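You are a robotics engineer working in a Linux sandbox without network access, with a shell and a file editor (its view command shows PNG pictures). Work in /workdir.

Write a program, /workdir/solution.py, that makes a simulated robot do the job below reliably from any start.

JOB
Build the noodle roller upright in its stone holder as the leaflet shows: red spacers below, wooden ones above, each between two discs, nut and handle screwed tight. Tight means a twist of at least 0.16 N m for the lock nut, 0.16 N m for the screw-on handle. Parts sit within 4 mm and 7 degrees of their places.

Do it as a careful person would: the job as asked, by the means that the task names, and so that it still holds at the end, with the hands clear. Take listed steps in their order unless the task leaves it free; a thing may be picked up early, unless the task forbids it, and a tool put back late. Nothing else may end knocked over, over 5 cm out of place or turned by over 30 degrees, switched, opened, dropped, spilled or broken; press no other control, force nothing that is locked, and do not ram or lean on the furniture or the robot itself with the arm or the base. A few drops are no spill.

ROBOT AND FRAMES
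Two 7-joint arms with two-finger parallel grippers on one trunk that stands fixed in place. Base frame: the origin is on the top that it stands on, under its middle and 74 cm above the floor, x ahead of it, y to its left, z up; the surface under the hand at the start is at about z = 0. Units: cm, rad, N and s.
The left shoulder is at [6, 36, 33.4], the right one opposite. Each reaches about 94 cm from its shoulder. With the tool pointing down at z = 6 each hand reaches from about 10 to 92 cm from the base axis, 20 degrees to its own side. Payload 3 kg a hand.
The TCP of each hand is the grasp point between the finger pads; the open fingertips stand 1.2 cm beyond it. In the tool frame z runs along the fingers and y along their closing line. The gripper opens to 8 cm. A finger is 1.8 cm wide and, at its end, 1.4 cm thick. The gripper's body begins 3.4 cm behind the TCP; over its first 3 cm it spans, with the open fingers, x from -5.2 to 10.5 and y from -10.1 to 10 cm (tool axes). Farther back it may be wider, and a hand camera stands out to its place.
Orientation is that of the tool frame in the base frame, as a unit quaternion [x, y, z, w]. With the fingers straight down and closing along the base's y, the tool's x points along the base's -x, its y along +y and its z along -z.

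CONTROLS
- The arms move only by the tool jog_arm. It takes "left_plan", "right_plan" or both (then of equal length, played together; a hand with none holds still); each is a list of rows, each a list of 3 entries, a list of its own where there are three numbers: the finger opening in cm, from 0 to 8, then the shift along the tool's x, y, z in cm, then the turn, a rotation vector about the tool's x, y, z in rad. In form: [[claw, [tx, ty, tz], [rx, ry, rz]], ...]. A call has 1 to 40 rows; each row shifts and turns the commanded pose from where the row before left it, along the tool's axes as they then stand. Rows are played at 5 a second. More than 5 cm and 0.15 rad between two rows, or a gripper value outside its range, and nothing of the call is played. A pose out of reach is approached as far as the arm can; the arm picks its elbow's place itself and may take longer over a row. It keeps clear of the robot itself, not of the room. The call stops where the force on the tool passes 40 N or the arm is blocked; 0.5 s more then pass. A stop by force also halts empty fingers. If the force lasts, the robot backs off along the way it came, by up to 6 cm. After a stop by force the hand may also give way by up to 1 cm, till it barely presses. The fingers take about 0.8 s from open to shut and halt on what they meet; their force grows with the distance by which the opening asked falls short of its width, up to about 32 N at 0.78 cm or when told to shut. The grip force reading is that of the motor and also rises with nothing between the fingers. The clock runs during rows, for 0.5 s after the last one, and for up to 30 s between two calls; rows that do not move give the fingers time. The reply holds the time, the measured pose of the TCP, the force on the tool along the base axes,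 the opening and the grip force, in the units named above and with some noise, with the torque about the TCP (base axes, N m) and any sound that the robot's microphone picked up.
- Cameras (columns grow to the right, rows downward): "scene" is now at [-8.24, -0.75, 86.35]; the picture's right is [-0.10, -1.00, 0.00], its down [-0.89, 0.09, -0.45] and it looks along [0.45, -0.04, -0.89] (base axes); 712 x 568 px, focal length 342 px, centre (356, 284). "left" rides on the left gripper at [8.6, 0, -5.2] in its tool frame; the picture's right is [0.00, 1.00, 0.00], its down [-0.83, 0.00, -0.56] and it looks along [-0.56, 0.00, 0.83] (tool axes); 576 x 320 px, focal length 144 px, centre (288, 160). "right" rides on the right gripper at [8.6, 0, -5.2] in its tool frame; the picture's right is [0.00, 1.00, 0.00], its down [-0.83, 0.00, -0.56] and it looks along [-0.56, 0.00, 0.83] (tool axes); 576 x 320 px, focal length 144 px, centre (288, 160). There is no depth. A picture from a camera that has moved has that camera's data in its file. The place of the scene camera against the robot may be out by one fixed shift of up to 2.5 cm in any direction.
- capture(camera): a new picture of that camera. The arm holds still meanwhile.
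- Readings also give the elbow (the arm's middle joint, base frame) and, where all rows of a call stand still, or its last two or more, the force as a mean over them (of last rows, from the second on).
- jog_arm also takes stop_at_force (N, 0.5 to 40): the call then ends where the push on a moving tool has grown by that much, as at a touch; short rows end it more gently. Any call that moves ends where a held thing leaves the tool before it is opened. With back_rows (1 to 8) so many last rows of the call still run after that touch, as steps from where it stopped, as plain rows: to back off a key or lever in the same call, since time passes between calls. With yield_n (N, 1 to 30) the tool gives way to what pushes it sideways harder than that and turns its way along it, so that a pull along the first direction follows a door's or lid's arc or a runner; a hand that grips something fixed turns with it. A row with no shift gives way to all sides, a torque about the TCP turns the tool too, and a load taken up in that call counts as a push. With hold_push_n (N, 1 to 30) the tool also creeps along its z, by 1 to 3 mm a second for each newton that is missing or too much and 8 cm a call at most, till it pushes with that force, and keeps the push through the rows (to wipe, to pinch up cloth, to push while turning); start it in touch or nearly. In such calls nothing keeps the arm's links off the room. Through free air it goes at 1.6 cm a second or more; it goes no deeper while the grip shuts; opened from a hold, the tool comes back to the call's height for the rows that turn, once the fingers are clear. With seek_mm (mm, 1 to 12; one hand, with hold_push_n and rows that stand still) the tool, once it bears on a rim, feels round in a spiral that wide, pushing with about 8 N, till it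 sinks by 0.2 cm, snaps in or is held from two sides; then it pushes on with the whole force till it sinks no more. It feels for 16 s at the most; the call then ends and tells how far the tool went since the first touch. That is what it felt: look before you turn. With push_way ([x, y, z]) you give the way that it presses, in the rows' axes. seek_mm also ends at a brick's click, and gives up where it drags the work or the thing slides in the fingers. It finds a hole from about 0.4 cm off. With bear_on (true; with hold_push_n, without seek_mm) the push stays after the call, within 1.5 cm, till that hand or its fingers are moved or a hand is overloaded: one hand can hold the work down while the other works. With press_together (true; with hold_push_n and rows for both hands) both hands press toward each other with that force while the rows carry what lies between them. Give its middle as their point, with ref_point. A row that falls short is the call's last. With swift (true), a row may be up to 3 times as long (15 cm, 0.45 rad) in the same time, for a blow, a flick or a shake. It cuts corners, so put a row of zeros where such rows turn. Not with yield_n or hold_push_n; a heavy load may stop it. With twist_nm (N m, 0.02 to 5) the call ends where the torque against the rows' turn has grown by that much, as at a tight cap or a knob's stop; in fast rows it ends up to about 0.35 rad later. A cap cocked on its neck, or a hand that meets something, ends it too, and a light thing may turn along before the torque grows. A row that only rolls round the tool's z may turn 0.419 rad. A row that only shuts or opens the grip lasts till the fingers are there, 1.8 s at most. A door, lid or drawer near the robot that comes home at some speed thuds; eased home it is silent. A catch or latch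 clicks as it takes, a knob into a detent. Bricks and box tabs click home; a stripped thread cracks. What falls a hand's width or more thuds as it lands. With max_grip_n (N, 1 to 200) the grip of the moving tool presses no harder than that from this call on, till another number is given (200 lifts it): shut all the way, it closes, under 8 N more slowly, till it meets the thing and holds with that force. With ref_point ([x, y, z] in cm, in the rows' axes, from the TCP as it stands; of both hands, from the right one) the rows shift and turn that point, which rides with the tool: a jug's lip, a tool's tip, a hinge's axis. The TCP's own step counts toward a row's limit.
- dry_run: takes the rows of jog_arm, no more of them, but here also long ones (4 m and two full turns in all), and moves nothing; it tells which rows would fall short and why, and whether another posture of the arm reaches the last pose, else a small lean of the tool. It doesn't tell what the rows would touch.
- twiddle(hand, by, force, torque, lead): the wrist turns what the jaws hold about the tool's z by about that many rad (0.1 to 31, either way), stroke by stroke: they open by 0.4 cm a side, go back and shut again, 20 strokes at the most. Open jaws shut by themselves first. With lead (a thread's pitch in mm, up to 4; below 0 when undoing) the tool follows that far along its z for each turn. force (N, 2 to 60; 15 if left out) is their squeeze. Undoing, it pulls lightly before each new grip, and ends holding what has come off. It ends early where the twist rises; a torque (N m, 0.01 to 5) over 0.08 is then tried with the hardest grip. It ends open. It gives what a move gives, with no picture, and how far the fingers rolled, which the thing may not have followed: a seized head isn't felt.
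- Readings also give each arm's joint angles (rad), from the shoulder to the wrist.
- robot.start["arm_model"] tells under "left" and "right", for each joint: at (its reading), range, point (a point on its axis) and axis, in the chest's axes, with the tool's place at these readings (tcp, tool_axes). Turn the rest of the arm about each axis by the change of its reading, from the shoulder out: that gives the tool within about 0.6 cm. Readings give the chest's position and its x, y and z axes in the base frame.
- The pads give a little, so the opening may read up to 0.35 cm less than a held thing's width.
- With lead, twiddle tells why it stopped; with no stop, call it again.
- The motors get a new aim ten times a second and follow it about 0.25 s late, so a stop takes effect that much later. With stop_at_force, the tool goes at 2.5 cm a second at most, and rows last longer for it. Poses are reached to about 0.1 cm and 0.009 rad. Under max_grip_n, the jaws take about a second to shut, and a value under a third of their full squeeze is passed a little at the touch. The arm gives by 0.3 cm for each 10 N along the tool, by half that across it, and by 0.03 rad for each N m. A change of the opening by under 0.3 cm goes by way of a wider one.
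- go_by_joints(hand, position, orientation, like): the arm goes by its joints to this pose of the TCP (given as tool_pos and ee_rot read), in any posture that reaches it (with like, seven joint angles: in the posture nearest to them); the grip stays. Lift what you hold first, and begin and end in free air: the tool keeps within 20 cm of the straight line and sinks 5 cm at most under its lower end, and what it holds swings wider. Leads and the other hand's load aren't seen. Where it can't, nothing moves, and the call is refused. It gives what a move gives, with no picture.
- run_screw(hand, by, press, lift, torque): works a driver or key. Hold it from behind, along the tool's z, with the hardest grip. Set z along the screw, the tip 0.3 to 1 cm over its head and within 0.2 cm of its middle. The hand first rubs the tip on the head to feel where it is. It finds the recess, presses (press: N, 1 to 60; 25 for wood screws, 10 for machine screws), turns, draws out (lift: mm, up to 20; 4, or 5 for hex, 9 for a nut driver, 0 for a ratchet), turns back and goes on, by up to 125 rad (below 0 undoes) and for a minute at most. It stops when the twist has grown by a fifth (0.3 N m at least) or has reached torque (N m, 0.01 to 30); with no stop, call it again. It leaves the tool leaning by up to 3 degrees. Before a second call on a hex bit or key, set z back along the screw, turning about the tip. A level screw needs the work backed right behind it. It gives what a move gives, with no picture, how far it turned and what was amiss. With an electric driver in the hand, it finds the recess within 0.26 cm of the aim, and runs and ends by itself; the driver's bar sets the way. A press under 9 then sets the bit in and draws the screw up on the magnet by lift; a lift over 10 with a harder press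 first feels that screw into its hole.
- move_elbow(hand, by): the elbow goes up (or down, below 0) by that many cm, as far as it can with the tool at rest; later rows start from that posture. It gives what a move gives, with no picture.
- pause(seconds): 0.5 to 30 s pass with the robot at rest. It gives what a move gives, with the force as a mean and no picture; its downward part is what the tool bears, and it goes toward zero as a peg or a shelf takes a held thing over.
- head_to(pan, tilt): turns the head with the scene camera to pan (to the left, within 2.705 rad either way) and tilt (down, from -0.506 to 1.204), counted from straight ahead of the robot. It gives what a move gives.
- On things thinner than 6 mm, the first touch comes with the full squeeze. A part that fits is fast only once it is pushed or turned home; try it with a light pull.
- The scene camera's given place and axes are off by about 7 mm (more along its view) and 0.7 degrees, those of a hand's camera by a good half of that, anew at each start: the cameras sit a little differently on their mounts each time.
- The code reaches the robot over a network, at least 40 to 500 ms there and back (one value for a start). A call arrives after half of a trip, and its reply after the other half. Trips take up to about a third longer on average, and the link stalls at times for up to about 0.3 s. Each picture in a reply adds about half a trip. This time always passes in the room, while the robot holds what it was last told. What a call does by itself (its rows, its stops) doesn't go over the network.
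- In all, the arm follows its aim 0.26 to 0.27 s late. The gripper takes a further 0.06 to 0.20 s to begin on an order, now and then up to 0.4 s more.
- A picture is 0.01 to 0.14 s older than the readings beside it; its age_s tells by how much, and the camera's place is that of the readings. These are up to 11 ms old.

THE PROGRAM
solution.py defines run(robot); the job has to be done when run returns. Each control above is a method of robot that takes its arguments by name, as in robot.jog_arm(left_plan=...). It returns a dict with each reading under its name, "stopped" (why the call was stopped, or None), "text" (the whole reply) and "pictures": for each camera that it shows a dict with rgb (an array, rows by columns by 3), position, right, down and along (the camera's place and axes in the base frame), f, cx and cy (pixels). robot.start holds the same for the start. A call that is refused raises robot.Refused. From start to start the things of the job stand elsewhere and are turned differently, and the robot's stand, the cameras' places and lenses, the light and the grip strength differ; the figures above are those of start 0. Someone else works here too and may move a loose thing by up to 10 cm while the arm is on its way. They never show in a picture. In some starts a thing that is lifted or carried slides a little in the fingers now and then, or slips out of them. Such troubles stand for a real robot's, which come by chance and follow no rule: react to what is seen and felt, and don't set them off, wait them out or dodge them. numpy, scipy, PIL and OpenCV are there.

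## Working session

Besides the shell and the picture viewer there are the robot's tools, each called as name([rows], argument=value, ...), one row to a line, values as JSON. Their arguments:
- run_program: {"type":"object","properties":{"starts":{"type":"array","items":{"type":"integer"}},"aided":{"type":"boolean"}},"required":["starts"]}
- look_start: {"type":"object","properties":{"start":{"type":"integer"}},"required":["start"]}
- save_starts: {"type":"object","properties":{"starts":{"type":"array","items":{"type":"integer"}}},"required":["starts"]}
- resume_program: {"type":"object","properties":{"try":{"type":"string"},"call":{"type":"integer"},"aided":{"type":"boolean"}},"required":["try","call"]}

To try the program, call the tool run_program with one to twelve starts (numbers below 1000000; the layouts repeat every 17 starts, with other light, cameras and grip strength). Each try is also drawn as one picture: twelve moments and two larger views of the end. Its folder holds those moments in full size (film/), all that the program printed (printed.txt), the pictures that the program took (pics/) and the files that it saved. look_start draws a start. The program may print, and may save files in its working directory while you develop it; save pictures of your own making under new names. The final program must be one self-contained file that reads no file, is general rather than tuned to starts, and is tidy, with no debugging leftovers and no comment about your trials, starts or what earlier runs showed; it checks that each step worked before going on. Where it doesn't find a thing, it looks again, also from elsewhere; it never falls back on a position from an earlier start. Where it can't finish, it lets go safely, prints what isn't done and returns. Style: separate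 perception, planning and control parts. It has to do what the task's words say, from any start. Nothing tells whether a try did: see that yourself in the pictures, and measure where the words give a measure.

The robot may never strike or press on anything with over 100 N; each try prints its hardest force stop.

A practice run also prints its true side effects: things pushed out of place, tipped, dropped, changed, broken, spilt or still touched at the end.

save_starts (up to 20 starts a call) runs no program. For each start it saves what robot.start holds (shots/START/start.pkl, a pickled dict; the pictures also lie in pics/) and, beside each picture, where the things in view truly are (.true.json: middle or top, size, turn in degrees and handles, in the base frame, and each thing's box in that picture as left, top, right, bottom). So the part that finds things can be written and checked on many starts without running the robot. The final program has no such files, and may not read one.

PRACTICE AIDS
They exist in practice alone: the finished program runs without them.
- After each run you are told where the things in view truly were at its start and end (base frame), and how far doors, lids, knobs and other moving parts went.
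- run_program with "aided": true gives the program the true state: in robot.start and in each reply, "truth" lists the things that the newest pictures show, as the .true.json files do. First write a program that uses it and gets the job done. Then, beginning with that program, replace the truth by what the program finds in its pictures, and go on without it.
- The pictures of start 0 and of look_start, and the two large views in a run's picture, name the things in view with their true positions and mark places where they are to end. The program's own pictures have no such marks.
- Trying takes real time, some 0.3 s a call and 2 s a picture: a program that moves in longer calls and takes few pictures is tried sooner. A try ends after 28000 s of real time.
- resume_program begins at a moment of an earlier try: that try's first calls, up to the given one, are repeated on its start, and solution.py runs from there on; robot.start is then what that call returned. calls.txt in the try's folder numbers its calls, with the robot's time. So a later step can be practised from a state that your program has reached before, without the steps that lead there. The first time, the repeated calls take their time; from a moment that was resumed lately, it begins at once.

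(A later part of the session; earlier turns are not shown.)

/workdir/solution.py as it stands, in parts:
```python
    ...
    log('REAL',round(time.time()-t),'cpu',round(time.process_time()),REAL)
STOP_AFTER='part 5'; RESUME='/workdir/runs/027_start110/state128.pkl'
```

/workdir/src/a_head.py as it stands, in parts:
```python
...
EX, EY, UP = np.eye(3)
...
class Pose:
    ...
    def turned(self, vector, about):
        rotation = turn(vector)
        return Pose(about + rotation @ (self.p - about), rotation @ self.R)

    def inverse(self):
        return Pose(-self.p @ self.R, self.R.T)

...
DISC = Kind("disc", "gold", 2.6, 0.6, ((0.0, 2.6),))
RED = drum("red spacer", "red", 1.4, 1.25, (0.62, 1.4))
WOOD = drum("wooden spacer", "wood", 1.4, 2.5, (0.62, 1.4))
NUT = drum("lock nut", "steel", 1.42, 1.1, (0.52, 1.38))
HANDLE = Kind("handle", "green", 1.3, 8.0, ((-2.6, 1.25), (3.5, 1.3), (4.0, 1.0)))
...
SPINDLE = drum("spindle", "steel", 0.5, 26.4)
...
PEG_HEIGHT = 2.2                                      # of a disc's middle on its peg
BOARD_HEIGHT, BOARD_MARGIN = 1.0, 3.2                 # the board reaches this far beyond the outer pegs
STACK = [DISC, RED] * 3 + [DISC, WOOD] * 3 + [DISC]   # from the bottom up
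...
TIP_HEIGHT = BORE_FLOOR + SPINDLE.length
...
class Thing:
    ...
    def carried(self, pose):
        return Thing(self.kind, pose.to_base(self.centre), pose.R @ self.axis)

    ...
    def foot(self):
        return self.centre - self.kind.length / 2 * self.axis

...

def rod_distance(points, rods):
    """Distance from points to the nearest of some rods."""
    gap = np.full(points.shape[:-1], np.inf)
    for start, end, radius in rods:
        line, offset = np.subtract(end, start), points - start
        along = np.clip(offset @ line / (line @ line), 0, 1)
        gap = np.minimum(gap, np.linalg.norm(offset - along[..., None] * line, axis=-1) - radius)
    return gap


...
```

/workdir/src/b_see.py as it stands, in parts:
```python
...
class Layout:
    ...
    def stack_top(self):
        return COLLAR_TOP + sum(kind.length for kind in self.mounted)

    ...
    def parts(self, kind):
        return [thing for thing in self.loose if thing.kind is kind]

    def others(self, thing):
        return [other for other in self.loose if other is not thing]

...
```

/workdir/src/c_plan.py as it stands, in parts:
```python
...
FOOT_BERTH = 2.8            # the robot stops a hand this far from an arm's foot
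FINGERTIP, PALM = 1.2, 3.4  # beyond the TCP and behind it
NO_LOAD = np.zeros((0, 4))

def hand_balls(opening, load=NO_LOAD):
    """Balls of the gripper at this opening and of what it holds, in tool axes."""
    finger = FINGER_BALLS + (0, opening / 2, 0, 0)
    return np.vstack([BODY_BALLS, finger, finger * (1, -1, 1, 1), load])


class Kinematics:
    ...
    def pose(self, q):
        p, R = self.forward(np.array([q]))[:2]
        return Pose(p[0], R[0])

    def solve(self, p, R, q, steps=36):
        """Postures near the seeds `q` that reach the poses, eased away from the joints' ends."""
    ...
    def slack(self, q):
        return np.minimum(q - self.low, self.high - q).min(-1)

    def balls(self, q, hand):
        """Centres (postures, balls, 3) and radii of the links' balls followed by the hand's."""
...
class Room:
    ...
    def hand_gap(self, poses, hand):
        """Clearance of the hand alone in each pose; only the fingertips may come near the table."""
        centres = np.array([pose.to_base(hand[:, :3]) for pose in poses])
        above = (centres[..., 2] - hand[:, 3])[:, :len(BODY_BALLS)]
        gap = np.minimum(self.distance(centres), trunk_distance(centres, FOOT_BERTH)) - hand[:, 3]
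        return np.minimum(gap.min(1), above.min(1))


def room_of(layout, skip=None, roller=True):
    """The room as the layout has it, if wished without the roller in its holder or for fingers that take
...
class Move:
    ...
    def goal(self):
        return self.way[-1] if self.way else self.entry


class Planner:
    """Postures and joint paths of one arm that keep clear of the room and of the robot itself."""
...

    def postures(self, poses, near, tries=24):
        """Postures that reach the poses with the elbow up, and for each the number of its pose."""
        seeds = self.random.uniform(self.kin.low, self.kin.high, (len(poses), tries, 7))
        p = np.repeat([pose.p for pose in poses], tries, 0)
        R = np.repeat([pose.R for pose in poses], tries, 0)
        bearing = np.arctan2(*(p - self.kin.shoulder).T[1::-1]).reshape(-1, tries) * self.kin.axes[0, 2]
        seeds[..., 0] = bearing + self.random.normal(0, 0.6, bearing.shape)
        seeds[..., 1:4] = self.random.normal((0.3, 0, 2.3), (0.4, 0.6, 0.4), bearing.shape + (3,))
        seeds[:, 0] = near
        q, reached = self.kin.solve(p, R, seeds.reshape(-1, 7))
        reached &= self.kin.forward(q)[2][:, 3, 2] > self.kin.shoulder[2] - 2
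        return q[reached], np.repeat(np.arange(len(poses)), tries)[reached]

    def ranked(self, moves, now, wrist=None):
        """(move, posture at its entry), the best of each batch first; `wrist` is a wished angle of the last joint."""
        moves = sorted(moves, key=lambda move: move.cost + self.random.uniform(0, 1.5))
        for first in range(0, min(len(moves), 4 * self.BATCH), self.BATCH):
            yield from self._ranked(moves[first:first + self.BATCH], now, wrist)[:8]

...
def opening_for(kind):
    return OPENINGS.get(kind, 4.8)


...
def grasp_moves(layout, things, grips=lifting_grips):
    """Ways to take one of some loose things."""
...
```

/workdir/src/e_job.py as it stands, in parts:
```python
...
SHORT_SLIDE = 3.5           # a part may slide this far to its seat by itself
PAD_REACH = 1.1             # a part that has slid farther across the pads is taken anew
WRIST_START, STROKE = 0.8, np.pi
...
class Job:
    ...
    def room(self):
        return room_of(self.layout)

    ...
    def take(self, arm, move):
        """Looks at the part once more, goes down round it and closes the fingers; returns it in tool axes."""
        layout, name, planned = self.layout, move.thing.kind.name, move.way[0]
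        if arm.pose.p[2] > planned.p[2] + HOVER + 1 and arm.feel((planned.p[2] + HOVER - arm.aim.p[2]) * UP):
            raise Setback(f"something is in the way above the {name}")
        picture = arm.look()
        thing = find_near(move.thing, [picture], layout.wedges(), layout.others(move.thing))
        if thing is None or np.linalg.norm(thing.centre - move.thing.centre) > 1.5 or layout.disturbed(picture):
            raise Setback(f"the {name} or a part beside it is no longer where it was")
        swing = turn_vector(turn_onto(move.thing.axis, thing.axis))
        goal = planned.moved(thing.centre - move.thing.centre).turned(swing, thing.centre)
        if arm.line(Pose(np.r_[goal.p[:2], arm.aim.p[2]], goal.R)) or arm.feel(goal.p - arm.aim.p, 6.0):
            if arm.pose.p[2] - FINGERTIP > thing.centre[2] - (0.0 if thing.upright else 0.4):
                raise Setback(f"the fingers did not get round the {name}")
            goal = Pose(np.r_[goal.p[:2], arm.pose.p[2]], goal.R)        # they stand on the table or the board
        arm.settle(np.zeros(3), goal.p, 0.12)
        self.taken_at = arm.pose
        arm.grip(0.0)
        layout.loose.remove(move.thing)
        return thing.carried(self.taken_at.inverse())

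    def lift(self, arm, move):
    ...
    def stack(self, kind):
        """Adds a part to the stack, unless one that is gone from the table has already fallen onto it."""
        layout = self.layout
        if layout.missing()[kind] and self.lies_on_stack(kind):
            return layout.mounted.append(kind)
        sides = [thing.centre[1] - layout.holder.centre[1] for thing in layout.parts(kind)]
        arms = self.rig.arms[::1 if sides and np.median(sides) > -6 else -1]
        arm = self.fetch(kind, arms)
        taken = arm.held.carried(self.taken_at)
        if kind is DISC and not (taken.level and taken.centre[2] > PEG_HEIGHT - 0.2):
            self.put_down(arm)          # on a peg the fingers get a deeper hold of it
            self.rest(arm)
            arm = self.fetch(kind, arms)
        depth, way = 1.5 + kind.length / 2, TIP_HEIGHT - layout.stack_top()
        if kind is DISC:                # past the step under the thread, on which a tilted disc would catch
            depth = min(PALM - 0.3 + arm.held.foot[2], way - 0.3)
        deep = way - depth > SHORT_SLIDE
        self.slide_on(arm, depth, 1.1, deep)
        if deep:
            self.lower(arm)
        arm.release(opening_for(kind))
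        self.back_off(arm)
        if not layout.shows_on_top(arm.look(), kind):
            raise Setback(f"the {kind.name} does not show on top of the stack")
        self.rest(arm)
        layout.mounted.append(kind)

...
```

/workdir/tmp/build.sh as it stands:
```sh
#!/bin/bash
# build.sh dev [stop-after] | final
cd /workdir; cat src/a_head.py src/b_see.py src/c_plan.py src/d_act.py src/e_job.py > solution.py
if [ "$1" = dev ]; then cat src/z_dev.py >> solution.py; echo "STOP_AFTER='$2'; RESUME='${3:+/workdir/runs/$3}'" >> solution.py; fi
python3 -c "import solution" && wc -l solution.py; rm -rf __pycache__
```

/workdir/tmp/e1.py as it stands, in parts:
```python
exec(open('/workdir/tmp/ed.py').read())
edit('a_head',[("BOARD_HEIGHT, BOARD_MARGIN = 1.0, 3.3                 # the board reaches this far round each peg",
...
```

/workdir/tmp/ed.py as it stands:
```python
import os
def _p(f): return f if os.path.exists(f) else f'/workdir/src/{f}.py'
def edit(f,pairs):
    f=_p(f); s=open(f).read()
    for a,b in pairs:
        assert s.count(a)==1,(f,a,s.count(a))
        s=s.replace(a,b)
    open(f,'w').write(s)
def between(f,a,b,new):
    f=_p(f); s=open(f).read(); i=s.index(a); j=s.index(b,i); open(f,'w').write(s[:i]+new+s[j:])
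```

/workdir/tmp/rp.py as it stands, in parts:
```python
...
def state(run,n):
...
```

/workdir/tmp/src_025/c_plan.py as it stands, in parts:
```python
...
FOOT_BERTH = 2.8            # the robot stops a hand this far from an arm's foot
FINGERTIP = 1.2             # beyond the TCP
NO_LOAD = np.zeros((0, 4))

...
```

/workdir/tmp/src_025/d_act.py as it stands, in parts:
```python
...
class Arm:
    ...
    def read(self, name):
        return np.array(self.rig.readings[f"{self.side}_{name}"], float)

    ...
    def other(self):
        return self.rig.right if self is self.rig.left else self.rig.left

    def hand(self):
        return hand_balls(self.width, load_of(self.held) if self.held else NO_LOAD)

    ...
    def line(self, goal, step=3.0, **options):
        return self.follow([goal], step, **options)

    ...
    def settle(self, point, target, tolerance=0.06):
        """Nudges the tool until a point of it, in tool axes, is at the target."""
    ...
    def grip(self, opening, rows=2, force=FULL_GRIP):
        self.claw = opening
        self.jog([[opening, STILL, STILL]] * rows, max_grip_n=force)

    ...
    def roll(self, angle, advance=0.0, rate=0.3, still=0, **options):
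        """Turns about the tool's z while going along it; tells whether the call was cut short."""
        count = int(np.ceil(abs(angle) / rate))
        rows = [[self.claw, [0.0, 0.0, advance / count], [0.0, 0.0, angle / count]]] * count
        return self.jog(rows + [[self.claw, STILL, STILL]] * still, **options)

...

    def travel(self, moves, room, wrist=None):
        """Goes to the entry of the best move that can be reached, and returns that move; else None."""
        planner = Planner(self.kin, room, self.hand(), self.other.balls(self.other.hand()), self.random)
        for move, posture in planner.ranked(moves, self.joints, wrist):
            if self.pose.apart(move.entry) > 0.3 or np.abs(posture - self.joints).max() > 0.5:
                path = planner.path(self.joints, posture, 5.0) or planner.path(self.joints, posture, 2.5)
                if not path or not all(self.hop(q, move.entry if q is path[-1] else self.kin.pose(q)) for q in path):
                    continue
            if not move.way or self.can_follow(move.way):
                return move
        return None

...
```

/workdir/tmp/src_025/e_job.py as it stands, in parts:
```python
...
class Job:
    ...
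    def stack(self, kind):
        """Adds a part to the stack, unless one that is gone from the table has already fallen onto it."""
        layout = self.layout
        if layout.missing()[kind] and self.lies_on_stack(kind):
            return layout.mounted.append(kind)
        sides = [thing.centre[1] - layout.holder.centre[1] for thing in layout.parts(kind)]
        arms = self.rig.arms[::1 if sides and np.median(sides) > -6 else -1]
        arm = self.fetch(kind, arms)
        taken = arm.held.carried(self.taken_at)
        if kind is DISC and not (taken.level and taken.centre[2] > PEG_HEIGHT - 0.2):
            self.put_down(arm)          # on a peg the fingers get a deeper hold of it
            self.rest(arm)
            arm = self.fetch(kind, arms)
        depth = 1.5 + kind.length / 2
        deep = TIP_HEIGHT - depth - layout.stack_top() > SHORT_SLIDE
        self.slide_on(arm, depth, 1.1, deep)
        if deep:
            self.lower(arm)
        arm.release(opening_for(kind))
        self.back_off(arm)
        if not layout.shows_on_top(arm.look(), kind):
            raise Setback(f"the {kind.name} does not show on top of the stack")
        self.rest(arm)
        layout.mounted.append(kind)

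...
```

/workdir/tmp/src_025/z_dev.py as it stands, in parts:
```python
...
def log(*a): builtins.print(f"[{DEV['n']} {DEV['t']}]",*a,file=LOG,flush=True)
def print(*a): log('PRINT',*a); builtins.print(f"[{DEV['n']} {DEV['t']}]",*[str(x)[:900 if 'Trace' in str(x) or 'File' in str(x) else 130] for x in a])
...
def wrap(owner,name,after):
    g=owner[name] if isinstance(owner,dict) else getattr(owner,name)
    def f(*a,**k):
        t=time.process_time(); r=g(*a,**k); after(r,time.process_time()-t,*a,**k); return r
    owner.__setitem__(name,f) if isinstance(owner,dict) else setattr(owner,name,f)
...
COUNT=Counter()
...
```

```bash
cd /workdir; python3 - <<'E'
exec(open('/workdir/tmp/ed.py').read())
edit('e_job',[('''        depth, way = 1.5 + kind.length / 2, TIP_HEIGHT - layout.stack_top()
        if kind is DISC:                # past the step under the thread, on which a tilted disc would catch
            depth = min(PALM - 0.3 + arm.held.foot[2], way - 0.3)
        deep = way - depth > SHORT_SLIDE
''','''        depth = 1.5 + kind.length / 2
        deep = TIP_HEIGHT - depth - layout.stack_top() > SHORT_SLIDE
'''),
('''        arm.settle(np.zeros(3), goal.p, 0.12)
        self.taken_at = arm.pose
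        arm.grip(0.0)
        layout.loose.remove(move.thing)
        return thing.carried(self.taken_at.inverse())
''','''        self.close_at(arm, goal)
        layout.loose.remove(move.thing)
        if on_peg(thing) and arm.width < ON_CRESTS:
            self.grip_crests(arm, thing, goal)
        return thing.carried(self.taken_at.inverse())

    def close_at(self, arm, pose):
        arm.settle(np.zeros(3), pose.p, 0.12)
        self.taken_at = arm.pose
        arm.grip(0.0)

    def grip_crests(self, arm, disc, pose):
        """Where there is room, grips a disc anew by the crests of its rim: held between them it tends to twist."""
        poses = [pose.turned(side * CREST_ANGLE / 2 * UP, disc.centre) for side in (1, -1)]
        gaps = self.room.hand_gap(poses, hand_balls(opening_for(DISC)))
        for k in np.argsort(-gaps):
            if gaps[k] > 0.3 and arm.planner(self.room).admits(poses[k], arm.joints):
                arm.grip(opening_for(DISC))
                arm.line(poses[k], stop_at_force=6.0)
                return self.close_at(arm, poses[k])
'''),
('''        taken = arm.held.carried(self.taken_at)
        if kind is DISC and not (taken.level and taken.centre[2] > PEG_HEIGHT - 0.2):
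''','''        if kind is DISC and not on_peg(arm.held.carried(self.taken_at)):
'''),
('''PAD_REACH = 1.1 ''','''ON_CRESTS = 4.99            # the least opening with the pads on the crests of a disc's rim
PAD_REACH = 1.1 ''')])
edit('a_head',[('''BOARD_HEIGHT, BOARD_MARGIN''','''CREST_ANGLE = np.pi / 6                               # a disc's width varies with this period round its rim
BOARD_HEIGHT, BOARD_MARGIN'''),
('''def rod_distance(points, rods):''','''def on_peg(thing):
    return thing.kind is DISC and thing.level and thing.centre[2] > PEG_HEIGHT - 0.2


def rod_distance(points, rods):''')])
edit('c_plan',[("FINGERTIP, PALM = 1.2, 3.4  # beyond the TCP and behind it\n","FINGERTIP = 1.2             # beyond the TCP\n"),
('''    def postures(self, poses, near, tries=24):''','''    def admits(self, pose, now):
        """Whether the links have room to reach a pose from a posture close to it."""
        q, reached = self.kin.solve(pose.p[None], pose.R[None], now[None], 12)
        links, from_robot = self.gaps(q, links_only=True)
        return (reached & (links > -0.5) & (from_robot > 1.5) & (self.kin.slack(q) > 0.06))[0]

    def postures(self, poses, near, tries=24):''')])
edit('d_act',[('''    def travel(self, moves, room, wrist=None):
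        """Goes to the entry of the best move that can be reached, and returns that move; else None."""
        planner = Planner(self.kin, room, self.hand(), self.other.balls(self.other.hand()), self.random)
''','''    def planner(self, room):
        return Planner(self.kin, room, self.hand(), self.other.balls(self.other.hand()), self.random)

    def travel(self, moves, room, wrist=None):
        """Goes to the entry of the best move that can be reached, and returns that move; else None."""
        planner = self.planner(room)
''')])
E
cat > tmp/faults.py <<'E'
FAULTS={7:{(DISC,3):'table',(WOOD,1):'tilt',(WOOD,0):'aside',(HANDLE,1):'tilt'},
 2:{(WOOD,3):'tilt',(DISC,7):'lift',(NUT,1):'flip',(RED,1):'air'},
 13:{(DISC,4):'lift',(WOOD,1):'table',(NUT,1):'tip'},
 9:{(DISC,2):'air',(WOOD,1):'air'},
 8:{(SPINDLE,1):'air',(WOOD,2):'air'},
 10:{(DISC,5):'air',(RED,3):'air'}}
def yaws(arm):
    t=arm.rig.robot.capture(camera=arm.side).get('truth',[])
    return [(x['name'][:4],x['yaw']) for x in t if x['name'] in('lock nut','screw-on handle','roller spindle') and x['centre'][2]>12]
_tighten=Job.tighten
def tighten(s,arm):
    y0=yaws(arm); r=_tighten(s,arm); key=('undo',len(s.layout.mounted))
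    if r and not COUNT[key]:
        COUNT[key]+=1; y1=yaws(arm); arm.grip(4.0,2); y2=yaws(arm); arm.grip(0.0); T=[]
        for k in range(14):
            arm.roll(-0.03,rate=0.015,still=3); T.append(float(arm.read('wrist_torque')[2]))
        log('UNDO',y0,y1,y2,T,yaws(arm)); return False
    return r
Job.tighten=tighten
wrap(Job,'grip_crests',lambda r,dt,J,arm,*a: log('CRESTS',arm.width))
E
tmp/build.sh dev ""; cd tmp; python3 - <<'E'
from rp import *
L,K,Q=state('027_start110',128); d=L.parts(DISC)[1]; mv=grasp_moves(L,[d]); P=planner(L,K,Q,'right',6.8)
for m,q in list(itertools.islice(P.ranked(mv,Q['right']),5)):
    q=K['right'].solve(m.goal.p[None],m.goal.R[None],q[None],12)[0][0]
    L2=replace(L,loose=L.others(d)); poses=[m.goal.turned(s*CREST_ANGLE/2*UP,d.centre) for s in (1,-1)]
    print(on_peg(d),room_of(L2).hand_gap(poses,hand_balls(6.8)),[P.admits(p,q) for p in poses])
E
```

```text
2206 solution.py
True [2.33 1.19] [np.True_, np.True_]
True [0.51 2.07] [np.True_, np.True_]
True [2.39 1.92] [np.True_, np.True_]
True [2.39 1.92] [np.True_, np.True_]
True [1.93 2.39] [np.True_, np.True_]
```

run_program(starts=[100,102,103,108,109,110,2,7,8,9,10,13], aided=true)

```text
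start 100: the program ran to its end; ended at 1311 s after 734 calls; force stops 0; side effects: none; picture: runs/029_start100/film.png
truly, at the start (base frame, cm): roller spindle middle [15.5, 9.6, 1.0], turned 136.0 degrees; fluted disc middle [27.5, -25.1, 2.2], turned -78.0 degrees; short spacer middle [20.1, -7.2, 0.6], turned -84.0 degrees; fluted disc middle [29.2, -33.1, 2.2], turned -78.0 degrees; short spacer middle [34.1, 15.7, 0.6], turned 131.0 degrees; fluted disc middle [31.0, -41.1, 2.2], turned -78.0 degrees; short spacer middle [44.5, 11.8, 0.6], turned -98.0 degrees; fluted disc middle [32.7, -49.1, 2.2], turned -78.0 degrees; long spacer middle [34.8, 10.3, 1.3], turned -87.0 degrees; fluted disc middle [36.2, -27.4, 2.2], turned -78.0 degrees; long spacer middle [42.4, 0.4, 1.3], turned -76.0 degrees; fluted disc middle [37.9, -35.4, 2.2], turned -78.0 degrees; long spacer middle [28.3, 10.8, 1.3], turned -77.0 degrees; fluted disc middle [39.6, -43.4, 2.2], turned -78.0 degrees; lock nut middle [29.1, 26.7, 0.6], turned -113.0 degrees; screw-on handle middle [38.5, 23.2, 4.0], turned -82.0 degrees
truly, at the end (base frame, cm): roller spindle middle [36.6, -8.5, 14.2], turned -3.0 degrees; fluted disc middle [36.6, -8.4, 18.0], turned 88.0 degrees; fluted disc middle [36.6, -8.4, 21.1], turned 72.0 degrees; fluted disc middle [36.6, -8.5, 9.3], turned -161.0 degrees; fluted disc middle [36.6, -8.5, 13.0], turned 95.0 degrees; long spacer middle [36.7, -8.5, 16.4], turned -121.0 degrees; fluted disc middle [36.7, -8.5, 24.2], turned -49.0 degrees; long spacer middle [36.7, -8.5, 22.7], turned -122.0 degrees; fluted disc middle [36.6, -8.5, 14.8], turned -48.0 degrees; long spacer middle [36.7, -8.5, 19.5], turned -108.0 degrees;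 fluted disc middle [36.6, -8.5, 11.1], turned -25.0 degrees; lock nut middle [36.6, -8.5, 25.3], turned -146.0 degrees; screw-on handle middle [36.6, -8.5, 29.9], turned -173.0 degrees; peg board middle [34.0, -36.3, 1.2], turned -78.0 degrees
[734 1311.0] The roller stands in its holder, with the nut and the handle tight.

start 102: the program ran to its end; ended at 1531 s after 811 calls; force stops 0; side effects: none; picture: runs/029_start102/film.png
truly, at the start (base frame, cm): roller spindle middle [20.4, 18.0, 1.0], turned 147.0 degrees; fluted disc middle [27.0, -20.9, 2.2], turned -100.0 degrees; short spacer middle [32.3, 6.1, 0.6], turned 79.0 degrees; fluted disc middle [25.7, -29.0, 2.2], turned -100.0 degrees; short spacer middle [32.7, 18.7, 0.6], turned -86.0 degrees; fluted disc middle [24.3, -37.1, 2.2], turned -100.0 degrees; short spacer middle [42.6, 7.5, 0.6], turned -32.0 degrees; fluted disc middle [22.9, -45.2, 2.2], turned -100.0 degrees; long spacer middle [32.7, 12.5, 1.3], turned 170.0 degrees; fluted disc middle [34.2, -26.3, 2.2], turned -100.0 degrees; long spacer middle [26.7, 0.9, 1.3], turned -89.0 degrees; fluted disc middle [32.8, -34.4, 2.2], turned -100.0 degrees; long spacer middle [47.7, 20.0, 1.3], turned -71.0 degrees; fluted disc middle [31.5, -42.5, 2.2], turned -100.0 degrees; lock nut middle [38.0, 26.3, 0.6], turned -79.0 degrees; screw-on handle middle [43.8, 26.9, 4.0], turned -82.0 degrees
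truly, at the end (base frame, cm): roller spindle middle [36.6, -8.5, 14.2], turned -115.0 degrees; fluted disc middle [36.5, -8.5, 14.8], turned 102.0 degrees; fluted disc middle [36.6, -8.5, 18.0], turned -22.0 degrees; fluted disc middle [36.6, -8.5, 24.2], turned -136.0 degrees; fluted disc middle [36.6, -8.5, 21.1], turned -129.0 degrees; long spacer middle [36.6, -8.5, 22.7], turned 160.0 degrees; fluted disc middle [36.6, -8.4, 13.0], turned 25.0 degrees; long spacer middle [36.6, -8.5, 19.5], turned -25.0 degrees; fluted disc middle [36.5, -8.5, 9.3], turned 81.0 degrees; long spacer middle [36.5, -8.5, 16.4], turned -51.0 degrees; fluted disc middle [36.6, -8.5, 11.1], turned 135.0 degrees; lock nut middle [36.6, -8.5, 25.3], turned -135.0 degrees; screw-on handle middle [36.6, -8.5, 29.9], turned -116.0 degrees; peg board middle [28.9, -33.7, 1.2], turned -100.0 degrees
[376 740.6] Setback in part 10 of the stack (wooden spacer): the wooden spacer or a part beside it is no longer where it was
[811 1530.6] The roller stands in its holder, with the nut and the handle tight.

start 103: the program ran to its end; ended at 1870 s after 966 calls; force stops 0; side effects: none; picture: runs/029_start103/film.png
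truly, at the start (base frame, cm): roller spindle middle [22.9, 20.6, 1.0], turned 173.0 degrees; fluted disc middle [23.6, -19.6, 2.2], turned -85.0 degrees; short spacer middle [20.8, 3.1, 0.6], turned -64.0 degrees; fluted disc middle [24.3, -27.8, 2.2], turned -85.0 degrees; short spacer middle [31.6, 20.9, 0.6], turned -83.0 degrees; fluted disc middle [25.0, -36.0, 2.2], turned -85.0 degrees; short spacer middle [34.7, 15.2, 0.6], turned -95.0 degrees; fluted disc middle [25.7, -44.1, 2.2], turned -85.0 degrees; long spacer middle [29.2, 16.1, 1.3], turned 167.0 degrees; fluted disc middle [31.9, -23.0, 2.2], turned -85.0 degrees; long spacer middle [38.0, 9.8, 1.3], turned -108.0 degrees; fluted disc middle [32.6, -31.2, 2.2], turned -85.0 degrees; long spacer middle [37.6, 22.1, 1.3], turned -77.0 degrees; fluted disc middle [33.3, -39.4, 2.2], turned -85.0 degrees; lock nut middle [37.0, 28.4, 0.6], turned -62.0 degrees; screw-on handle middle [48.0, 31.1, 4.0], turned -92.0 degrees
truly, at the end (base frame, cm): roller spindle middle [36.5, -3.5, 14.2], turned -128.0 degrees; fluted disc middle [36.4, -3.6, 14.8], turned 86.0 degrees; fluted disc middle [36.4, -3.5, 24.2], turned 86.0 degrees; fluted disc middle [36.4, -3.5, 21.1], turned -94.0 degrees; fluted disc middle [36.4, -3.5, 18.0], turned 134.0 degrees; long spacer middle [36.4, -3.5, 22.7], turned -67.0 degrees; fluted disc middle [36.5, -3.6, 13.0], turned 97.0 degrees; long spacer middle [36.4, -3.5, 16.4], turned -113.0 degrees; fluted disc middle [36.4, -3.6, 11.1], turned 96.0 degrees; long spacer middle [36.4, -3.5, 19.5], turned -37.0 degrees; fluted disc middle [36.4, -3.6, 9.3], turned 127.0 degrees; lock nut middle [36.4, -3.5, 25.3], turned -21.0 degrees; screw-on handle middle [36.4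, -3.5, 29.9], turned 175.0 degrees; peg board middle [28.6, -31.5, 1.2], turned -85.0 degrees; leaflet middle [59.6, 4.4, 13.3], turned -81.0 degrees
[111 241.7] Setback in part 2 of the stack (red spacer): the fingers do not hold the red spacer by its width
[397 822.3] Setback in part 10 of the stack (wooden spacer): the wooden spacer has slipped from the fingers
[558 1118.7] Setback in screwing the lock nut tight: the lock nut has slipped from the fingers
[966 1869.9] The roller stands in its holder, with the nut and the handle tight.

start 108: the program ran to its end; ended at 1593 s after 813 calls; force stops 0; side effects: none; picture: runs/029_start108/film.png
truly, at the start (base frame, cm): roller spindle middle [24.0, 19.5, 1.0], turned 171.0 degrees; fluted disc middle [29.3, -23.3, 2.2], turned -73.0 degrees; short spacer middle [26.7, 2.4, 0.6], turned -116.0 degrees; fluted disc middle [31.8, -31.1, 2.2], turned -73.0 degrees; short spacer middle [33.8, 18.7, 0.6], turned -97.0 degrees; fluted disc middle [34.2, -39.0, 2.2], turned -73.0 degrees; short spacer middle [40.1, 5.8, 0.6], turned -117.0 degrees; fluted disc middle [36.6, -46.8, 2.2], turned -73.0 degrees; long spacer middle [33.8, 12.3, 1.3], turned -67.0 degrees; fluted disc middle [38.2, -24.8, 2.2], turned -73.0 degrees; long spacer middle [47.3, 2.0, 1.3], turned -76.0 degrees; fluted disc middle [40.6, -32.7, 2.2], turned -73.0 degrees; long spacer middle [46.1, 13.9, 1.3], turned 48.0 degrees; fluted disc middle [43.1, -40.5, 2.2], turned -73.0 degrees; lock nut middle [40.9, 26.1, 0.6], turned -65.0 degrees; screw-on handle middle [43.3, 20.2, 4.0], turned -120.0 degrees
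truly, at the end (base frame, cm): roller spindle middle [36.5, -8.4, 14.2], turned -89.0 degrees; fluted disc middle [36.4, -8.4, 24.2], turned 163.0 degrees; fluted disc middle [36.5, -8.5, 14.8], turned 101.0 degrees; fluted disc middle [36.4, -8.5, 21.1], turned 178.0 degrees; fluted disc middle [36.4, -8.5, 18.0], turned -33.0 degrees; long spacer middle [36.4, -8.4, 22.7], turned -85.0 degrees; fluted disc middle [36.4, -8.5, 13.0], turned -128.0 degrees; long spacer middle [36.4, -8.4, 19.5], turned -146.0 degrees; fluted disc middle [36.4, -8.5, 11.1], turned -45.0 degrees; long spacer middle [36.5, -8.4, 16.4], turned -65.0 degrees; fluted disc middle [36.4, -8.5, 9.3], turned -154.0 degrees; lock nut middle [36.5, -8.4, 25.3], turned -83.0 degrees; screw-on handle middle [36.5, -8.4, 29.9], turned -139.0 degrees; peg board middle [36.8, -33.9, 1.2], turned -73.0 degrees; leaflet middle [64.1, -17.5, 13.3], turned -91.0 degrees
[260 536.6] Setback in part 7 of the stack (disc): the disc has slipped from the fingers
[299 621.3] Setback in part 7 of the stack (disc): the disc has slipped from the fingers
[813 1592.9] The roller stands in its holder, with the nut and the handle tight.

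start 109: the program ran to its end; ended at 1433 s after 790 calls; force stops 0; side effects: none; picture: runs/029_start109/film.png
truly, at the start (base frame, cm): roller spindle middle [12.4, 4.1, 1.0], turned 161.0 degrees; fluted disc middle [28.5, -32.3, 2.2], turned -111.0 degrees; short spacer middle [38.4, -9.1, 0.6], turned -81.0 degrees; fluted disc middle [25.5, -39.9, 2.2], turned -111.0 degrees; short spacer middle [38.6, 10.8, 0.6], turned -86.0 degrees; short spacer middle [30.7, 5.5, 0.6], turned 76.0 degrees; long spacer middle [23.9, -0.6, 1.3], turned -107.0 degrees; fluted disc middle [34.5, -38.9, 2.2], turned -111.0 degrees; long spacer middle [42.0, -4.3, 1.3], turned -81.0 degrees; fluted disc middle [31.6, -46.6, 2.2], turned -111.0 degrees; long spacer middle [35.9, 1.2, 1.3], turned -91.0 degrees; fluted disc middle [28.6, -54.3, 2.2], turned -111.0 degrees; lock nut middle [30.0, 17.5, 0.6], turned -93.0 degrees; screw-on handle middle [42.7, 16.0, 4.0], turned -59.0 degrees; leaflet middle [58.4, -15.9, 13.3], turned -81.0 degrees; stone holder middle [36.5, -18.5, 2.5], turned -90.0 degrees
truly, at the end (base frame, cm): roller spindle middle [36.5, -18.6, 14.2], turned -94.0 degrees; fluted disc middle [36.5, -18.5, 24.2], turned -86.0 degrees; fluted disc middle [36.5, -18.6, 21.1], turned -129.0 degrees; fluted disc middle [36.5, -18.6, 14.8], turned -120.0 degrees; fluted disc middle [36.6, -18.6, 18.0], turned -176.0 degrees; long spacer middle [36.6, -18.6, 19.5], turned -66.0 degrees; fluted disc middle [36.5, -18.6, 13.0], turned 30.0 degrees; long spacer middle [36.6, -18.6, 22.7], turned -162.0 degrees; fluted disc middle [36.5, -18.6, 9.3], turned -109.0 degrees; long spacer middle [36.5, -18.6, 16.4], turned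 -95.0 degrees; fluted disc middle [36.5, -18.6, 11.1], turned 62.0 degrees; lock nut middle [36.5, -18.6, 25.3], turned 36.0 degrees; screw-on handle middle [36.5, -18.6, 29.9], turned -2.0 degrees; peg board middle [27.8, -45.2, 1.2], turned -111.0 degrees; stone holder middle [36.5, -18.5, 2.5], turned -90.0 degrees; leaflet middle [58.4, -15.9, 13.3], turned -81.0 degrees
[790 1432.5] The roller stands in its holder, with the nut and the handle tight.

start 110: the program ran to its end; ended at 1520 s after 715 calls; force stops 0; side effects: none; picture: runs/029_start110/film.png
truly, at the start (base frame, cm): roller spindle middle [26.3, 22.4, 1.0], turned 167.0 degrees; fluted disc middle [28.4, -24.6, 2.2], turned -79.0 degrees; short spacer middle [39.7, 2.7, 0.6], turned -77.0 degrees; fluted disc middle [29.9, -32.7, 2.2], turned -79.0 degrees; short spacer middle [33.1, 10.5, 0.6], turned 43.0 degrees; fluted disc middle [31.4, -40.8, 2.2], turned -79.0 degrees; short spacer middle [47.2, 1.0, 0.6], turned -77.0 degrees; fluted disc middle [33.0, -48.8, 2.2], turned -79.0 degrees; long spacer middle [27.3, -1.3, 1.3], turned -111.0 degrees; fluted disc middle [37.0, -27.2, 2.2], turned -79.0 degrees; long spacer middle [45.8, 7.0, 1.3], turned -119.0 degrees; fluted disc middle [38.6, -35.3, 2.2], turned -79.0 degrees; long spacer middle [46.2, 13.9, 1.3], turned 160.0 degrees; fluted disc middle [40.1, -43.3, 2.2], turned -79.0 degrees; lock nut middle [21.4, 24.4, 0.6], turned -91.0 degrees; screw-on handle middle [41.8, 28.6, 4.0], turned -85.0 degrees
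truly, at the end (base frame, cm): roller spindle middle [36.5, -8.5, 14.2], turned -93.0 degrees; fluted disc middle [36.5, -8.5, 21.1], turned 137.0 degrees; fluted disc middle [36.5, -8.5, 24.2], turned 122.0 degrees; fluted disc middle [36.5, -8.5, 11.1], turned -179.0 degrees; fluted disc middle [36.5, -8.5, 14.8], turned 108.0 degrees; long spacer middle [36.5, -8.6, 22.7], turned -136.0 degrees; fluted disc middle [36.5, -8.5, 18.0], turned -42.0 degrees; long spacer middle [36.4, -8.4, 16.4], turned -129.0 degrees; fluted disc middle [36.5, -8.5, 13.0], turned -41.0 degrees; long spacer middle [36.4, -8.5, 19.5], turned 156.0 degrees; fluted disc middle [36.5, -8.5, 9.3], turned -46.0 degrees; lock nut middle [36.5, -8.5, 25.3], turned -51.0 degrees; screw-on handle middle [36.5, -8.5, 29.9], turned -100.0 degrees; peg board middle [34.6, -36.0, 1.2], turned -79.0 degrees
[715 1519.8] The roller stands in its holder, with the nut and the handle tight.

start 2: the program ran to its end; ended at 2132 s after 1106 calls; force stops 0; side effects: none; picture: runs/029_start2/film.png
truly, at the start (base frame, cm): roller spindle middle [14.7, 0.4, 1.0], turned 154.0 degrees; fluted disc middle [29.5, -29.3, 2.2], turned -98.0 degrees; short spacer middle [36.6, -7.3, 0.6], turned -112.0 degrees; fluted disc middle [28.4, -37.4, 2.2], turned -98.0 degrees; short spacer middle [29.5, 3.3, 0.6], turned -99.0 degrees; fluted disc middle [27.3, -45.5, 2.2], turned -98.0 degrees; short spacer middle [34.6, 1.4, 0.6], turned -88.0 degrees; fluted disc middle [26.2, -53.7, 2.2], turned -98.0 degrees; long spacer middle [22.9, -9.8, 1.3], turned -75.0 degrees; fluted disc middle [36.9, -34.4, 2.2], turned -98.0 degrees; long spacer middle [45.9, -4.7, 1.3],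 turned 142.0 degrees; fluted disc middle [35.8, -42.6, 2.2], turned -98.0 degrees; long spacer middle [45.6, 4.5, 1.3], turned -59.0 degrees; fluted disc middle [34.7, -50.7, 2.2], turned -98.0 degrees; lock nut middle [23.3, 14.2, 0.6], turned -97.0 degrees; screw-on handle middle [51.5, 15.8, 4.0], turned 49.0 degrees
truly, at the end (base frame, cm): roller spindle middle [36.6, -18.4, 14.2], turned -106.0 degrees; fluted disc middle [36.6, -18.5, 21.1], turned -35.0 degrees; fluted disc middle [36.5, -18.4, 24.2], turned 29.0 degrees; fluted disc middle [36.5, -18.4, 18.0], turned 142.0 degrees; fluted disc middle [36.6, -18.5, 9.3], turned 149.0 degrees; long spacer middle [36.6, -18.5, 22.7], turned 129.0 degrees; fluted disc middle [36.5, -18.4, 14.8], turned 49.0 degrees; long spacer middle [36.5, -18.4, 19.5], turned 164.0 degrees; fluted disc middle [36.5, -18.4, 13.0], turned 20.0 degrees; long spacer middle [36.6, -18.4, 16.4], turned -91.0 degrees; fluted disc middle [36.6, -18.5, 11.1], turned -61.0 degrees; lock nut middle [36.6, -18.4, 25.3], turned -131.0 degrees; screw-on handle middle [36.6, -18.4, 29.9], turned 63.0 degrees; peg board middle [31.8, -42.0, 1.2], turned -98.0 degrees; leaflet middle [63.4, -26.1, 13.3], turned -88.0 degrees; stone holder middle [36.5, -18.5, 2.5], turned -90.0 degrees
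[164 352.8] Setback in part 2 of the stack (red spacer): the red spacer has slipped from the fingers
[516 1043.6] Setback in part 12 of the stack (wooden spacer): the wooden spacer has slipped from the fingers
[585 1171.4] Setback in part 13 of the stack (disc): the disc has slipped from the fingers
[647 1291.2] Setback in part 13 of the stack (disc): the disc has slipped from the fingers
[735 1440.4] Setback in screwing the lock nut tight: the lock nut has slipped from the fingers
[1106 2132.1] The roller stands in its holder, with the nut and the handle tight.

start 7: the program ran to its end; ended at 2013 s after 1061 calls; force stops 0; side effects: none; picture: runs/029_start7/film.png
truly, at the start (base frame, cm): roller spindle middle [12.4, 4.1, 1.0], turned 161.0 degrees; fluted disc middle [28.5, -32.3, 2.2], turned -111.0 degrees; short spacer middle [38.4, -9.1, 0.6], turned -81.0 degrees; fluted disc middle [25.5, -39.9, 2.2], turned -111.0 degrees; short spacer middle [38.6, 10.8, 0.6], turned -86.0 degrees; fluted disc middle [22.6, -47.6, 2.2], turned -111.0 degrees; short spacer middle [30.7, 5.5, 0.6], turned 76.0 degrees; long spacer middle [23.9, -0.6, 1.3], turned -107.0 degrees; fluted disc middle [34.5, -38.9, 2.2], turned -111.0 degrees; long spacer middle [42.0, -4.3, 1.3], turned -81.0 degrees; fluted disc middle [31.6, -46.6, 2.2], turned -111.0 degrees; long spacer middle [35.9, 1.2, 1.3], turned -91.0 degrees; fluted disc middle [28.6, -54.3, 2.2], turned -111.0 degrees; lock nut middle [30.0, 17.5, 0.6], turned -93.0 degrees; screw-on handle middle [42.7, 16.0, 4.0], turned -59.0 degrees; stone holder middle [36.5, -18.5, 2.5], turned -90.0 degrees
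truly, at the end (base frame, cm): roller spindle middle [36.5, -18.4, 14.2], turned -117.0 degrees; fluted disc middle [36.5, -18.5, 21.1], turned 18.0 degrees; fluted disc middle [36.5, -18.5, 24.2], turned -63.0 degrees; fluted disc middle [36.5, -18.4, 18.0], turned -120.0 degrees; fluted disc middle [36.6, -18.5, 14.8], turned 57.0 degrees; long spacer middle [36.6, -18.5, 19.5], turned -116.0 degrees; fluted disc middle [36.5, -18.5, 13.0], turned 9.0 degrees; long spacer middle [36.5, -18.4, 22.7], turned -167.0 degrees; fluted disc middle [36.5, -18.5, 9.3], turned 169.0 degrees; long spacer middle [36.5, -18.5, 16.4], turned -101.0 degrees; fluted disc middle [36.6, -18.5, 11.1], turned -125.0 degrees; lock nut middle [36.5, -18.4, 25.3], turned 0.0 degrees; screw-on handle middle [36.5, -18.4, 29.9], turned 114.0 degrees; peg board middle [27.8, -45.3, 1.2], turned -111.0 degrees; stone holder middle [36.5, -18.5, 2.5], turned -90.0 degrees; leaflet middle [58.4, -15.9, 13.3], turned -81.0 degrees
[196 413.0] Setback in part 3 of the stack (disc): the disc has slipped from the fingers
[243 500.6] Setback in part 3 of the stack (disc): the disc has slipped from the fingers
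[447 896.1] Setback in part 8 of the stack (wooden spacer): the wooden spacer has slipped from the fingers
[863 1660.1] Setback in screwing the handle tight: the handle has slipped from the fingers
[1061 2013.2] The roller stands in its holder, with the nut and the handle tight.

start 8: the program ran to its end; ended at 1874 s after 857 calls; force stops 0; side effects: none; picture: runs/029_start8/film.png
truly, at the start (base frame, cm): roller spindle middle [26.3, 22.4, 1.0], turned 167.0 degrees; fluted disc middle [28.4, -24.6, 2.2], turned -79.0 degrees; short spacer middle [39.7, 2.7, 0.6], turned -77.0 degrees; fluted disc middle [29.9, -32.7, 2.2], turned -79.0 degrees; short spacer middle [33.1, 10.5, 0.6], turned 43.0 degrees; fluted disc middle [31.4, -40.8, 2.2], turned -79.0 degrees; short spacer middle [47.2, 1.0, 0.6], turned -77.0 degrees; fluted disc middle [33.0, -48.8, 2.2], turned -79.0 degrees; long spacer middle [27.3, -1.3, 1.3], turned -111.0 degrees; fluted disc middle [37.0, -27.2, 2.2], turned -79.0 degrees; long spacer middle [45.8, 7.0, 1.3], turned -119.0 degrees; fluted disc middle [38.6, -35.3, 2.2], turned -79.0 degrees; long spacer middle [46.2, 13.9, 1.3], turned 160.0 degrees; fluted disc middle [40.1, -43.3, 2.2], turned -79.0 degrees; lock nut middle [21.4, 24.4, 0.6], turned -91.0 degrees; screw-on handle middle [41.8, 28.6, 4.0], turned -85.0 degrees
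truly, at the end (base frame, cm): roller spindle middle [36.6, -8.5, 14.2], turned 24.0 degrees; fluted disc middle [36.6, -8.5, 24.2], turned 164.0 degrees; fluted disc middle [36.6, -8.5, 18.0], turned 89.0 degrees; fluted disc middle [36.6, -8.5, 11.1], turned 149.0 degrees; fluted disc middle [36.6, -8.5, 21.1], turned 93.0 degrees; long spacer middle [36.6, -8.5, 22.7], turned -103.0 degrees; fluted disc middle [36.7, -8.5, 14.8], turned -110.0 degrees; long spacer middle [36.6, -8.6, 16.4], turned -170.0 degrees; fluted disc middle [36.7, -8.5, 13.0], turned -50.0 degrees; long spacer middle [36.6, -8.6, 19.5], turned 29.0 degrees; fluted disc middle [36.7, -8.5, 9.3], turned -64.0 degrees; lock nut middle [36.6, -8.5, 25.3], turned -37.0 degrees; screw-on handle middle [36.6, -8.5, 29.9], turned -88.0 degrees; peg board middle [34.6, -36.0, 1.2], turned -79.0 degrees
[46 114.8] Setback in standing the spindle in the holder: the spindle has slipped from the fingers
[355 826.3] Setback in part 9 of the stack (disc): the disc has slipped from the fingers
[429 991.6] Setback in part 10 of the stack (wooden spacer): the wooden spacer has slipped from the fingers
[857 1874.3] The roller stands in its holder, with the nut and the handle tight.

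start 9: the program ran to its end; ended at 1938 s after 1058 calls; force stops 0; side effects: none; picture: runs/029_start9/film.png
truly, at the start (base frame, cm): roller spindle middle [16.9, 19.9, 1.0], turned 158.0 degrees; fluted disc middle [32.5, -23.7, 2.2], turned -98.0 degrees; short spacer middle [27.3, 0.4, 0.6], turned -92.0 degrees; fluted disc middle [31.3, -31.8, 2.2], turned -98.0 degrees; short spacer middle [41.3, 6.1, 0.6], turned -99.0 degrees; fluted disc middle [30.1, -39.9, 2.2], turned -98.0 degrees; short spacer middle [32.2, 10.8, 0.6], turned -85.0 degrees; fluted disc middle [28.9, -48.0, 2.2], turned -98.0 degrees; long spacer middle [21.2, 1.0, 1.3], turned -88.0 degrees; fluted disc middle [39.8, -28.9, 2.2], turned -98.0 degrees; long spacer middle [32.9, 5.1, 1.3], turned 171.0 degrees; fluted disc middle [38.6, -37.1, 2.2], turned -98.0 degrees; long spacer middle [40.6, 12.7, 1.3], turned -110.0 degrees; fluted disc middle [37.4, -45.2, 2.2], turned -98.0 degrees; lock nut middle [29.3, 28.8, 0.6], turned -90.0 degrees; screw-on handle middle [36.5, 27.2, 4.0], turned -100.0 degrees
truly, at the end (base frame, cm): roller spindle middle [31.5, -8.5, 14.2], turned -105.0 degrees; fluted disc middle [31.4, -8.6, 24.2], turned 130.0 degrees; fluted disc middle [31.5, -8.5, 11.1], turned 65.0 degrees; fluted disc middle [31.4, -8.5, 21.1], turned 45.0 degrees; fluted disc middle [31.5, -8.5, 18.0], turned -46.0 degrees; long spacer middle [31.4, -8.6, 22.7], turned -93.0 degrees; fluted disc middle [31.5, -8.6, 9.3], turned -121.0 degrees; long spacer middle [31.4, -8.6, 19.5], turned -5.0 degrees; fluted disc middle [31.5, -8.5, 13.0], turned -59.0 degrees; long spacer middle [31.5, -8.5, 16.4], turned -34.0 degrees; fluted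 disc middle [31.5, -8.6, 14.8], turned -102.0 degrees; lock nut middle [31.5, -8.5, 25.3], turned 25.0 degrees; screw-on handle middle [31.5, -8.5, 29.9], turned -138.0 degrees; peg board middle [34.5, -36.4, 1.2], turned -99.0 degrees
[141 276.9] Setback in part 3 of the stack (disc): the disc has slipped from the fingers
[182 358.3] Setback in part 3 of the stack (disc): the disc has slipped from the fingers
[255 497.0] Setback in part 4 of the stack (red spacer): the red spacer has slipped from the fingers
[418 807.2] Setback in part 8 of the stack (wooden spacer): the wooden spacer has slipped from the fingers
[460 884.8] Setback in part 8 of the stack (wooden spacer): the wooden spacer has slipped from the fingers
[537 1028.9] Setback in part 9 of the stack (disc): the disc has slipped from the fingers
[1058 1937.8] The roller stands in its holder, with the nut and the handle tight.

start 10: the program ran to its end; ended at 2265 s after 3182 calls; force stops 0; side effects: nr spacer1 is still touched; picture: runs/029_start10/film.png
truly, at the start (base frame, cm): roller spindle middle [14.7, 8.7, 1.0], turned 161.0 degrees; fluted disc middle [31.7, -23.7, 2.2], turned -90.0 degrees; short spacer middle [27.3, 0.9, 0.6], turned 136.0 degrees; fluted disc middle [31.7, -31.9, 2.2], turned -90.0 degrees; short spacer middle [29.1, 16.9, 0.6], turned -62.0 degrees; fluted disc middle [31.8, -40.1, 2.2], turned -90.0 degrees; short spacer middle [40.5, 10.8, 0.6], turned -74.0 degrees; fluted disc middle [31.8, -48.3, 2.2], turned -90.0 degrees; long spacer middle [26.6, 11.0, 1.3], turned -72.0 degrees; fluted disc middle [39.7, -27.7, 2.2], turned -90.0 degrees; long spacer middle [40.6, 3.9, 1.3], turned -110.0 degrees; fluted disc middle [39.8,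 -35.9, 2.2], turned -90.0 degrees; long spacer middle [46.8, 7.1, 1.3], turned -71.0 degrees; fluted disc middle [39.8, -44.1, 2.2], turned -90.0 degrees; lock nut middle [27.9, 22.4, 0.6], turned -99.0 degrees; screw-on handle middle [46.1, 16.0, 4.0], turned -105.0 degrees
truly, at the end (base frame, cm): roller spindle middle [36.5, -8.5, 14.2], turned -100.0 degrees; fluted disc middle [31.7, -23.7, 2.2], turned -90.0 degrees; fluted disc middle [31.7, -31.9, 2.2], turned -90.0 degrees; short spacer middle [52.1, -11.4, 34.0], turned -123.0 degrees; fluted disc middle [31.8, -40.1, 2.2], turned -90.0 degrees; fluted disc middle [31.8, -48.3, 2.2], turned -90.0 degrees; long spacer middle [26.6, 11.0, 1.3], turned -72.0 degrees; fluted disc middle [36.6, -8.5, 11.2], turned -56.0 degrees; long spacer middle [40.6, 3.9, 1.3], turned -110.0 degrees; fluted disc middle [36.6, -8.5, 13.0], turned -45.0 degrees; long spacer middle [46.8, 7.1, 1.3], turned -71.0 degrees; fluted disc middle [36.6, -8.6, 9.3], turned -46.0 degrees; lock nut middle [27.9, 22.4, 0.6], turned -99.0 degrees; screw-on handle middle [46.1, 16.0, 4.0], turned -105.0 degrees; leaflet middle [57.9, -18.8, 13.3], turned -86.0 degrees; peg board middle [35.8, -35.9, 1.2], turned -90.0 degrees
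[229 445.6] Setback in part 6 of the stack (red spacer): the red spacer has slipped from the fingers
[3182 2264.5]               ~~~~~~~~~~~~~~^
        data, precision, floatmode, suppress, sign, legacy=legacy),
        ^^^^^^^^^^^^^^^^^^^^^^^^^^^^^^^^^^^^^^^^^^^^^^^^^^^^^^^^^^
    self.fillFormat(data)
    ~~~~~~~~~~~~~~~^^^^^^
    max_val = np.max(abs_non_zero)
    return _wrapreduction(a, np.maximum, 'max', axis, None, out,
                          keepdims=keepdims, initial=initial, where=where)
RecursionError: maximum recursion depth exceeded

start 13: the program ran to its end; ended at 2049 s after 1073 calls; force stops 0; side effects: none; picture: runs/029_start13/film.png
truly, at the start (base frame, cm): roller spindle middle [16.2, 6.6, 1.0], turned -170.0 degrees; fluted disc middle [30.6, -35.2, 2.2], turned -82.0 degrees; short spacer middle [21.1, -15.7, 0.6], turned -136.0 degrees; fluted disc middle [31.7, -43.3, 2.2], turned -82.0 degrees; short spacer middle [33.4, -4.5, 0.6], turned 54.0 degrees; fluted disc middle [32.9, -51.5, 2.2], turned -82.0 degrees; short spacer middle [45.4, 1.1, 0.6], turned -66.0 degrees; fluted disc middle [34.0, -59.6, 2.2], turned -82.0 degrees; long spacer middle [27.1, -11.5, 1.3], turned -113.0 degrees; fluted disc middle [39.1, -38.1, 2.2], turned -82.0 degrees; long spacer middle [43.0, -6.7, 1.3], turned -105.0 degrees; fluted disc middle [40.2, -46.3, 2.2], turned -82.0 degrees; long spacer middle [52.5, 3.3, 1.3], turned -97.0 degrees; fluted disc middle [41.4, -54.4, 2.2], turned -82.0 degrees; lock nut middle [27.3, 12.5, 0.6], turned -114.0 degrees; screw-on handle middle [44.8, 7.2, 4.0], turned -94.0 degrees
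truly, at the end (base frame, cm): roller spindle middle [36.6, -18.5, 14.2], turned -95.0 degrees; fluted disc middle [36.7, -18.5, 14.8], turned 74.0 degrees; fluted disc middle [36.6, -18.4, 21.1], turned -120.0 degrees; fluted disc middle [36.6, -18.5, 24.2], turned -108.0 degrees; fluted disc middle [36.6, -18.5, 11.1], turned -78.0 degrees; long spacer middle [36.6, -18.4, 22.7], turned -93.0 degrees; fluted disc middle [36.6, -18.5, 18.0], turned -34.0 degrees; long spacer middle [36.7, -18.5, 16.4], turned -176.0 degrees; fluted disc middle [36.6, -18.5, 13.0], turned -63.0 degrees; long spacer middle [36.5, -18.5, 19.5], turned -128.0 degrees; fluted disc middle [36.6, -18.5, 9.3], turned -110.0 degrees; lock nut middle [36.6, -18.5, 25.3], turned -121.0 degrees; screw-on handle middle [36.6, -18.5, 29.9], turned -51.0 degrees; peg board middle [36.3, -46.8, 1.2], turned -82.0 degrees; leaflet middle [60.0, -31.0, 13.3], turned -97.0 degrees; stone holder middle [36.5, -18.5, 2.5], turned -90.0 degrees
[302 614.7] Setback in part 7 of the stack (disc): the disc has slipped from the fingers
[379 764.3] Setback in part 8 of the stack (wooden spacer): the wooden spacer has slipped from the fingers
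[621 1209.6] Setback in screwing the lock nut tight: the lock nut has slipped from the fingers
[663 1294.2] Setback in screwing the lock nut tight: the lock nut or a part beside it is no longer where it was
[1073 2048.7] The roller stands in its holder, with the nut and the handle tight.
```

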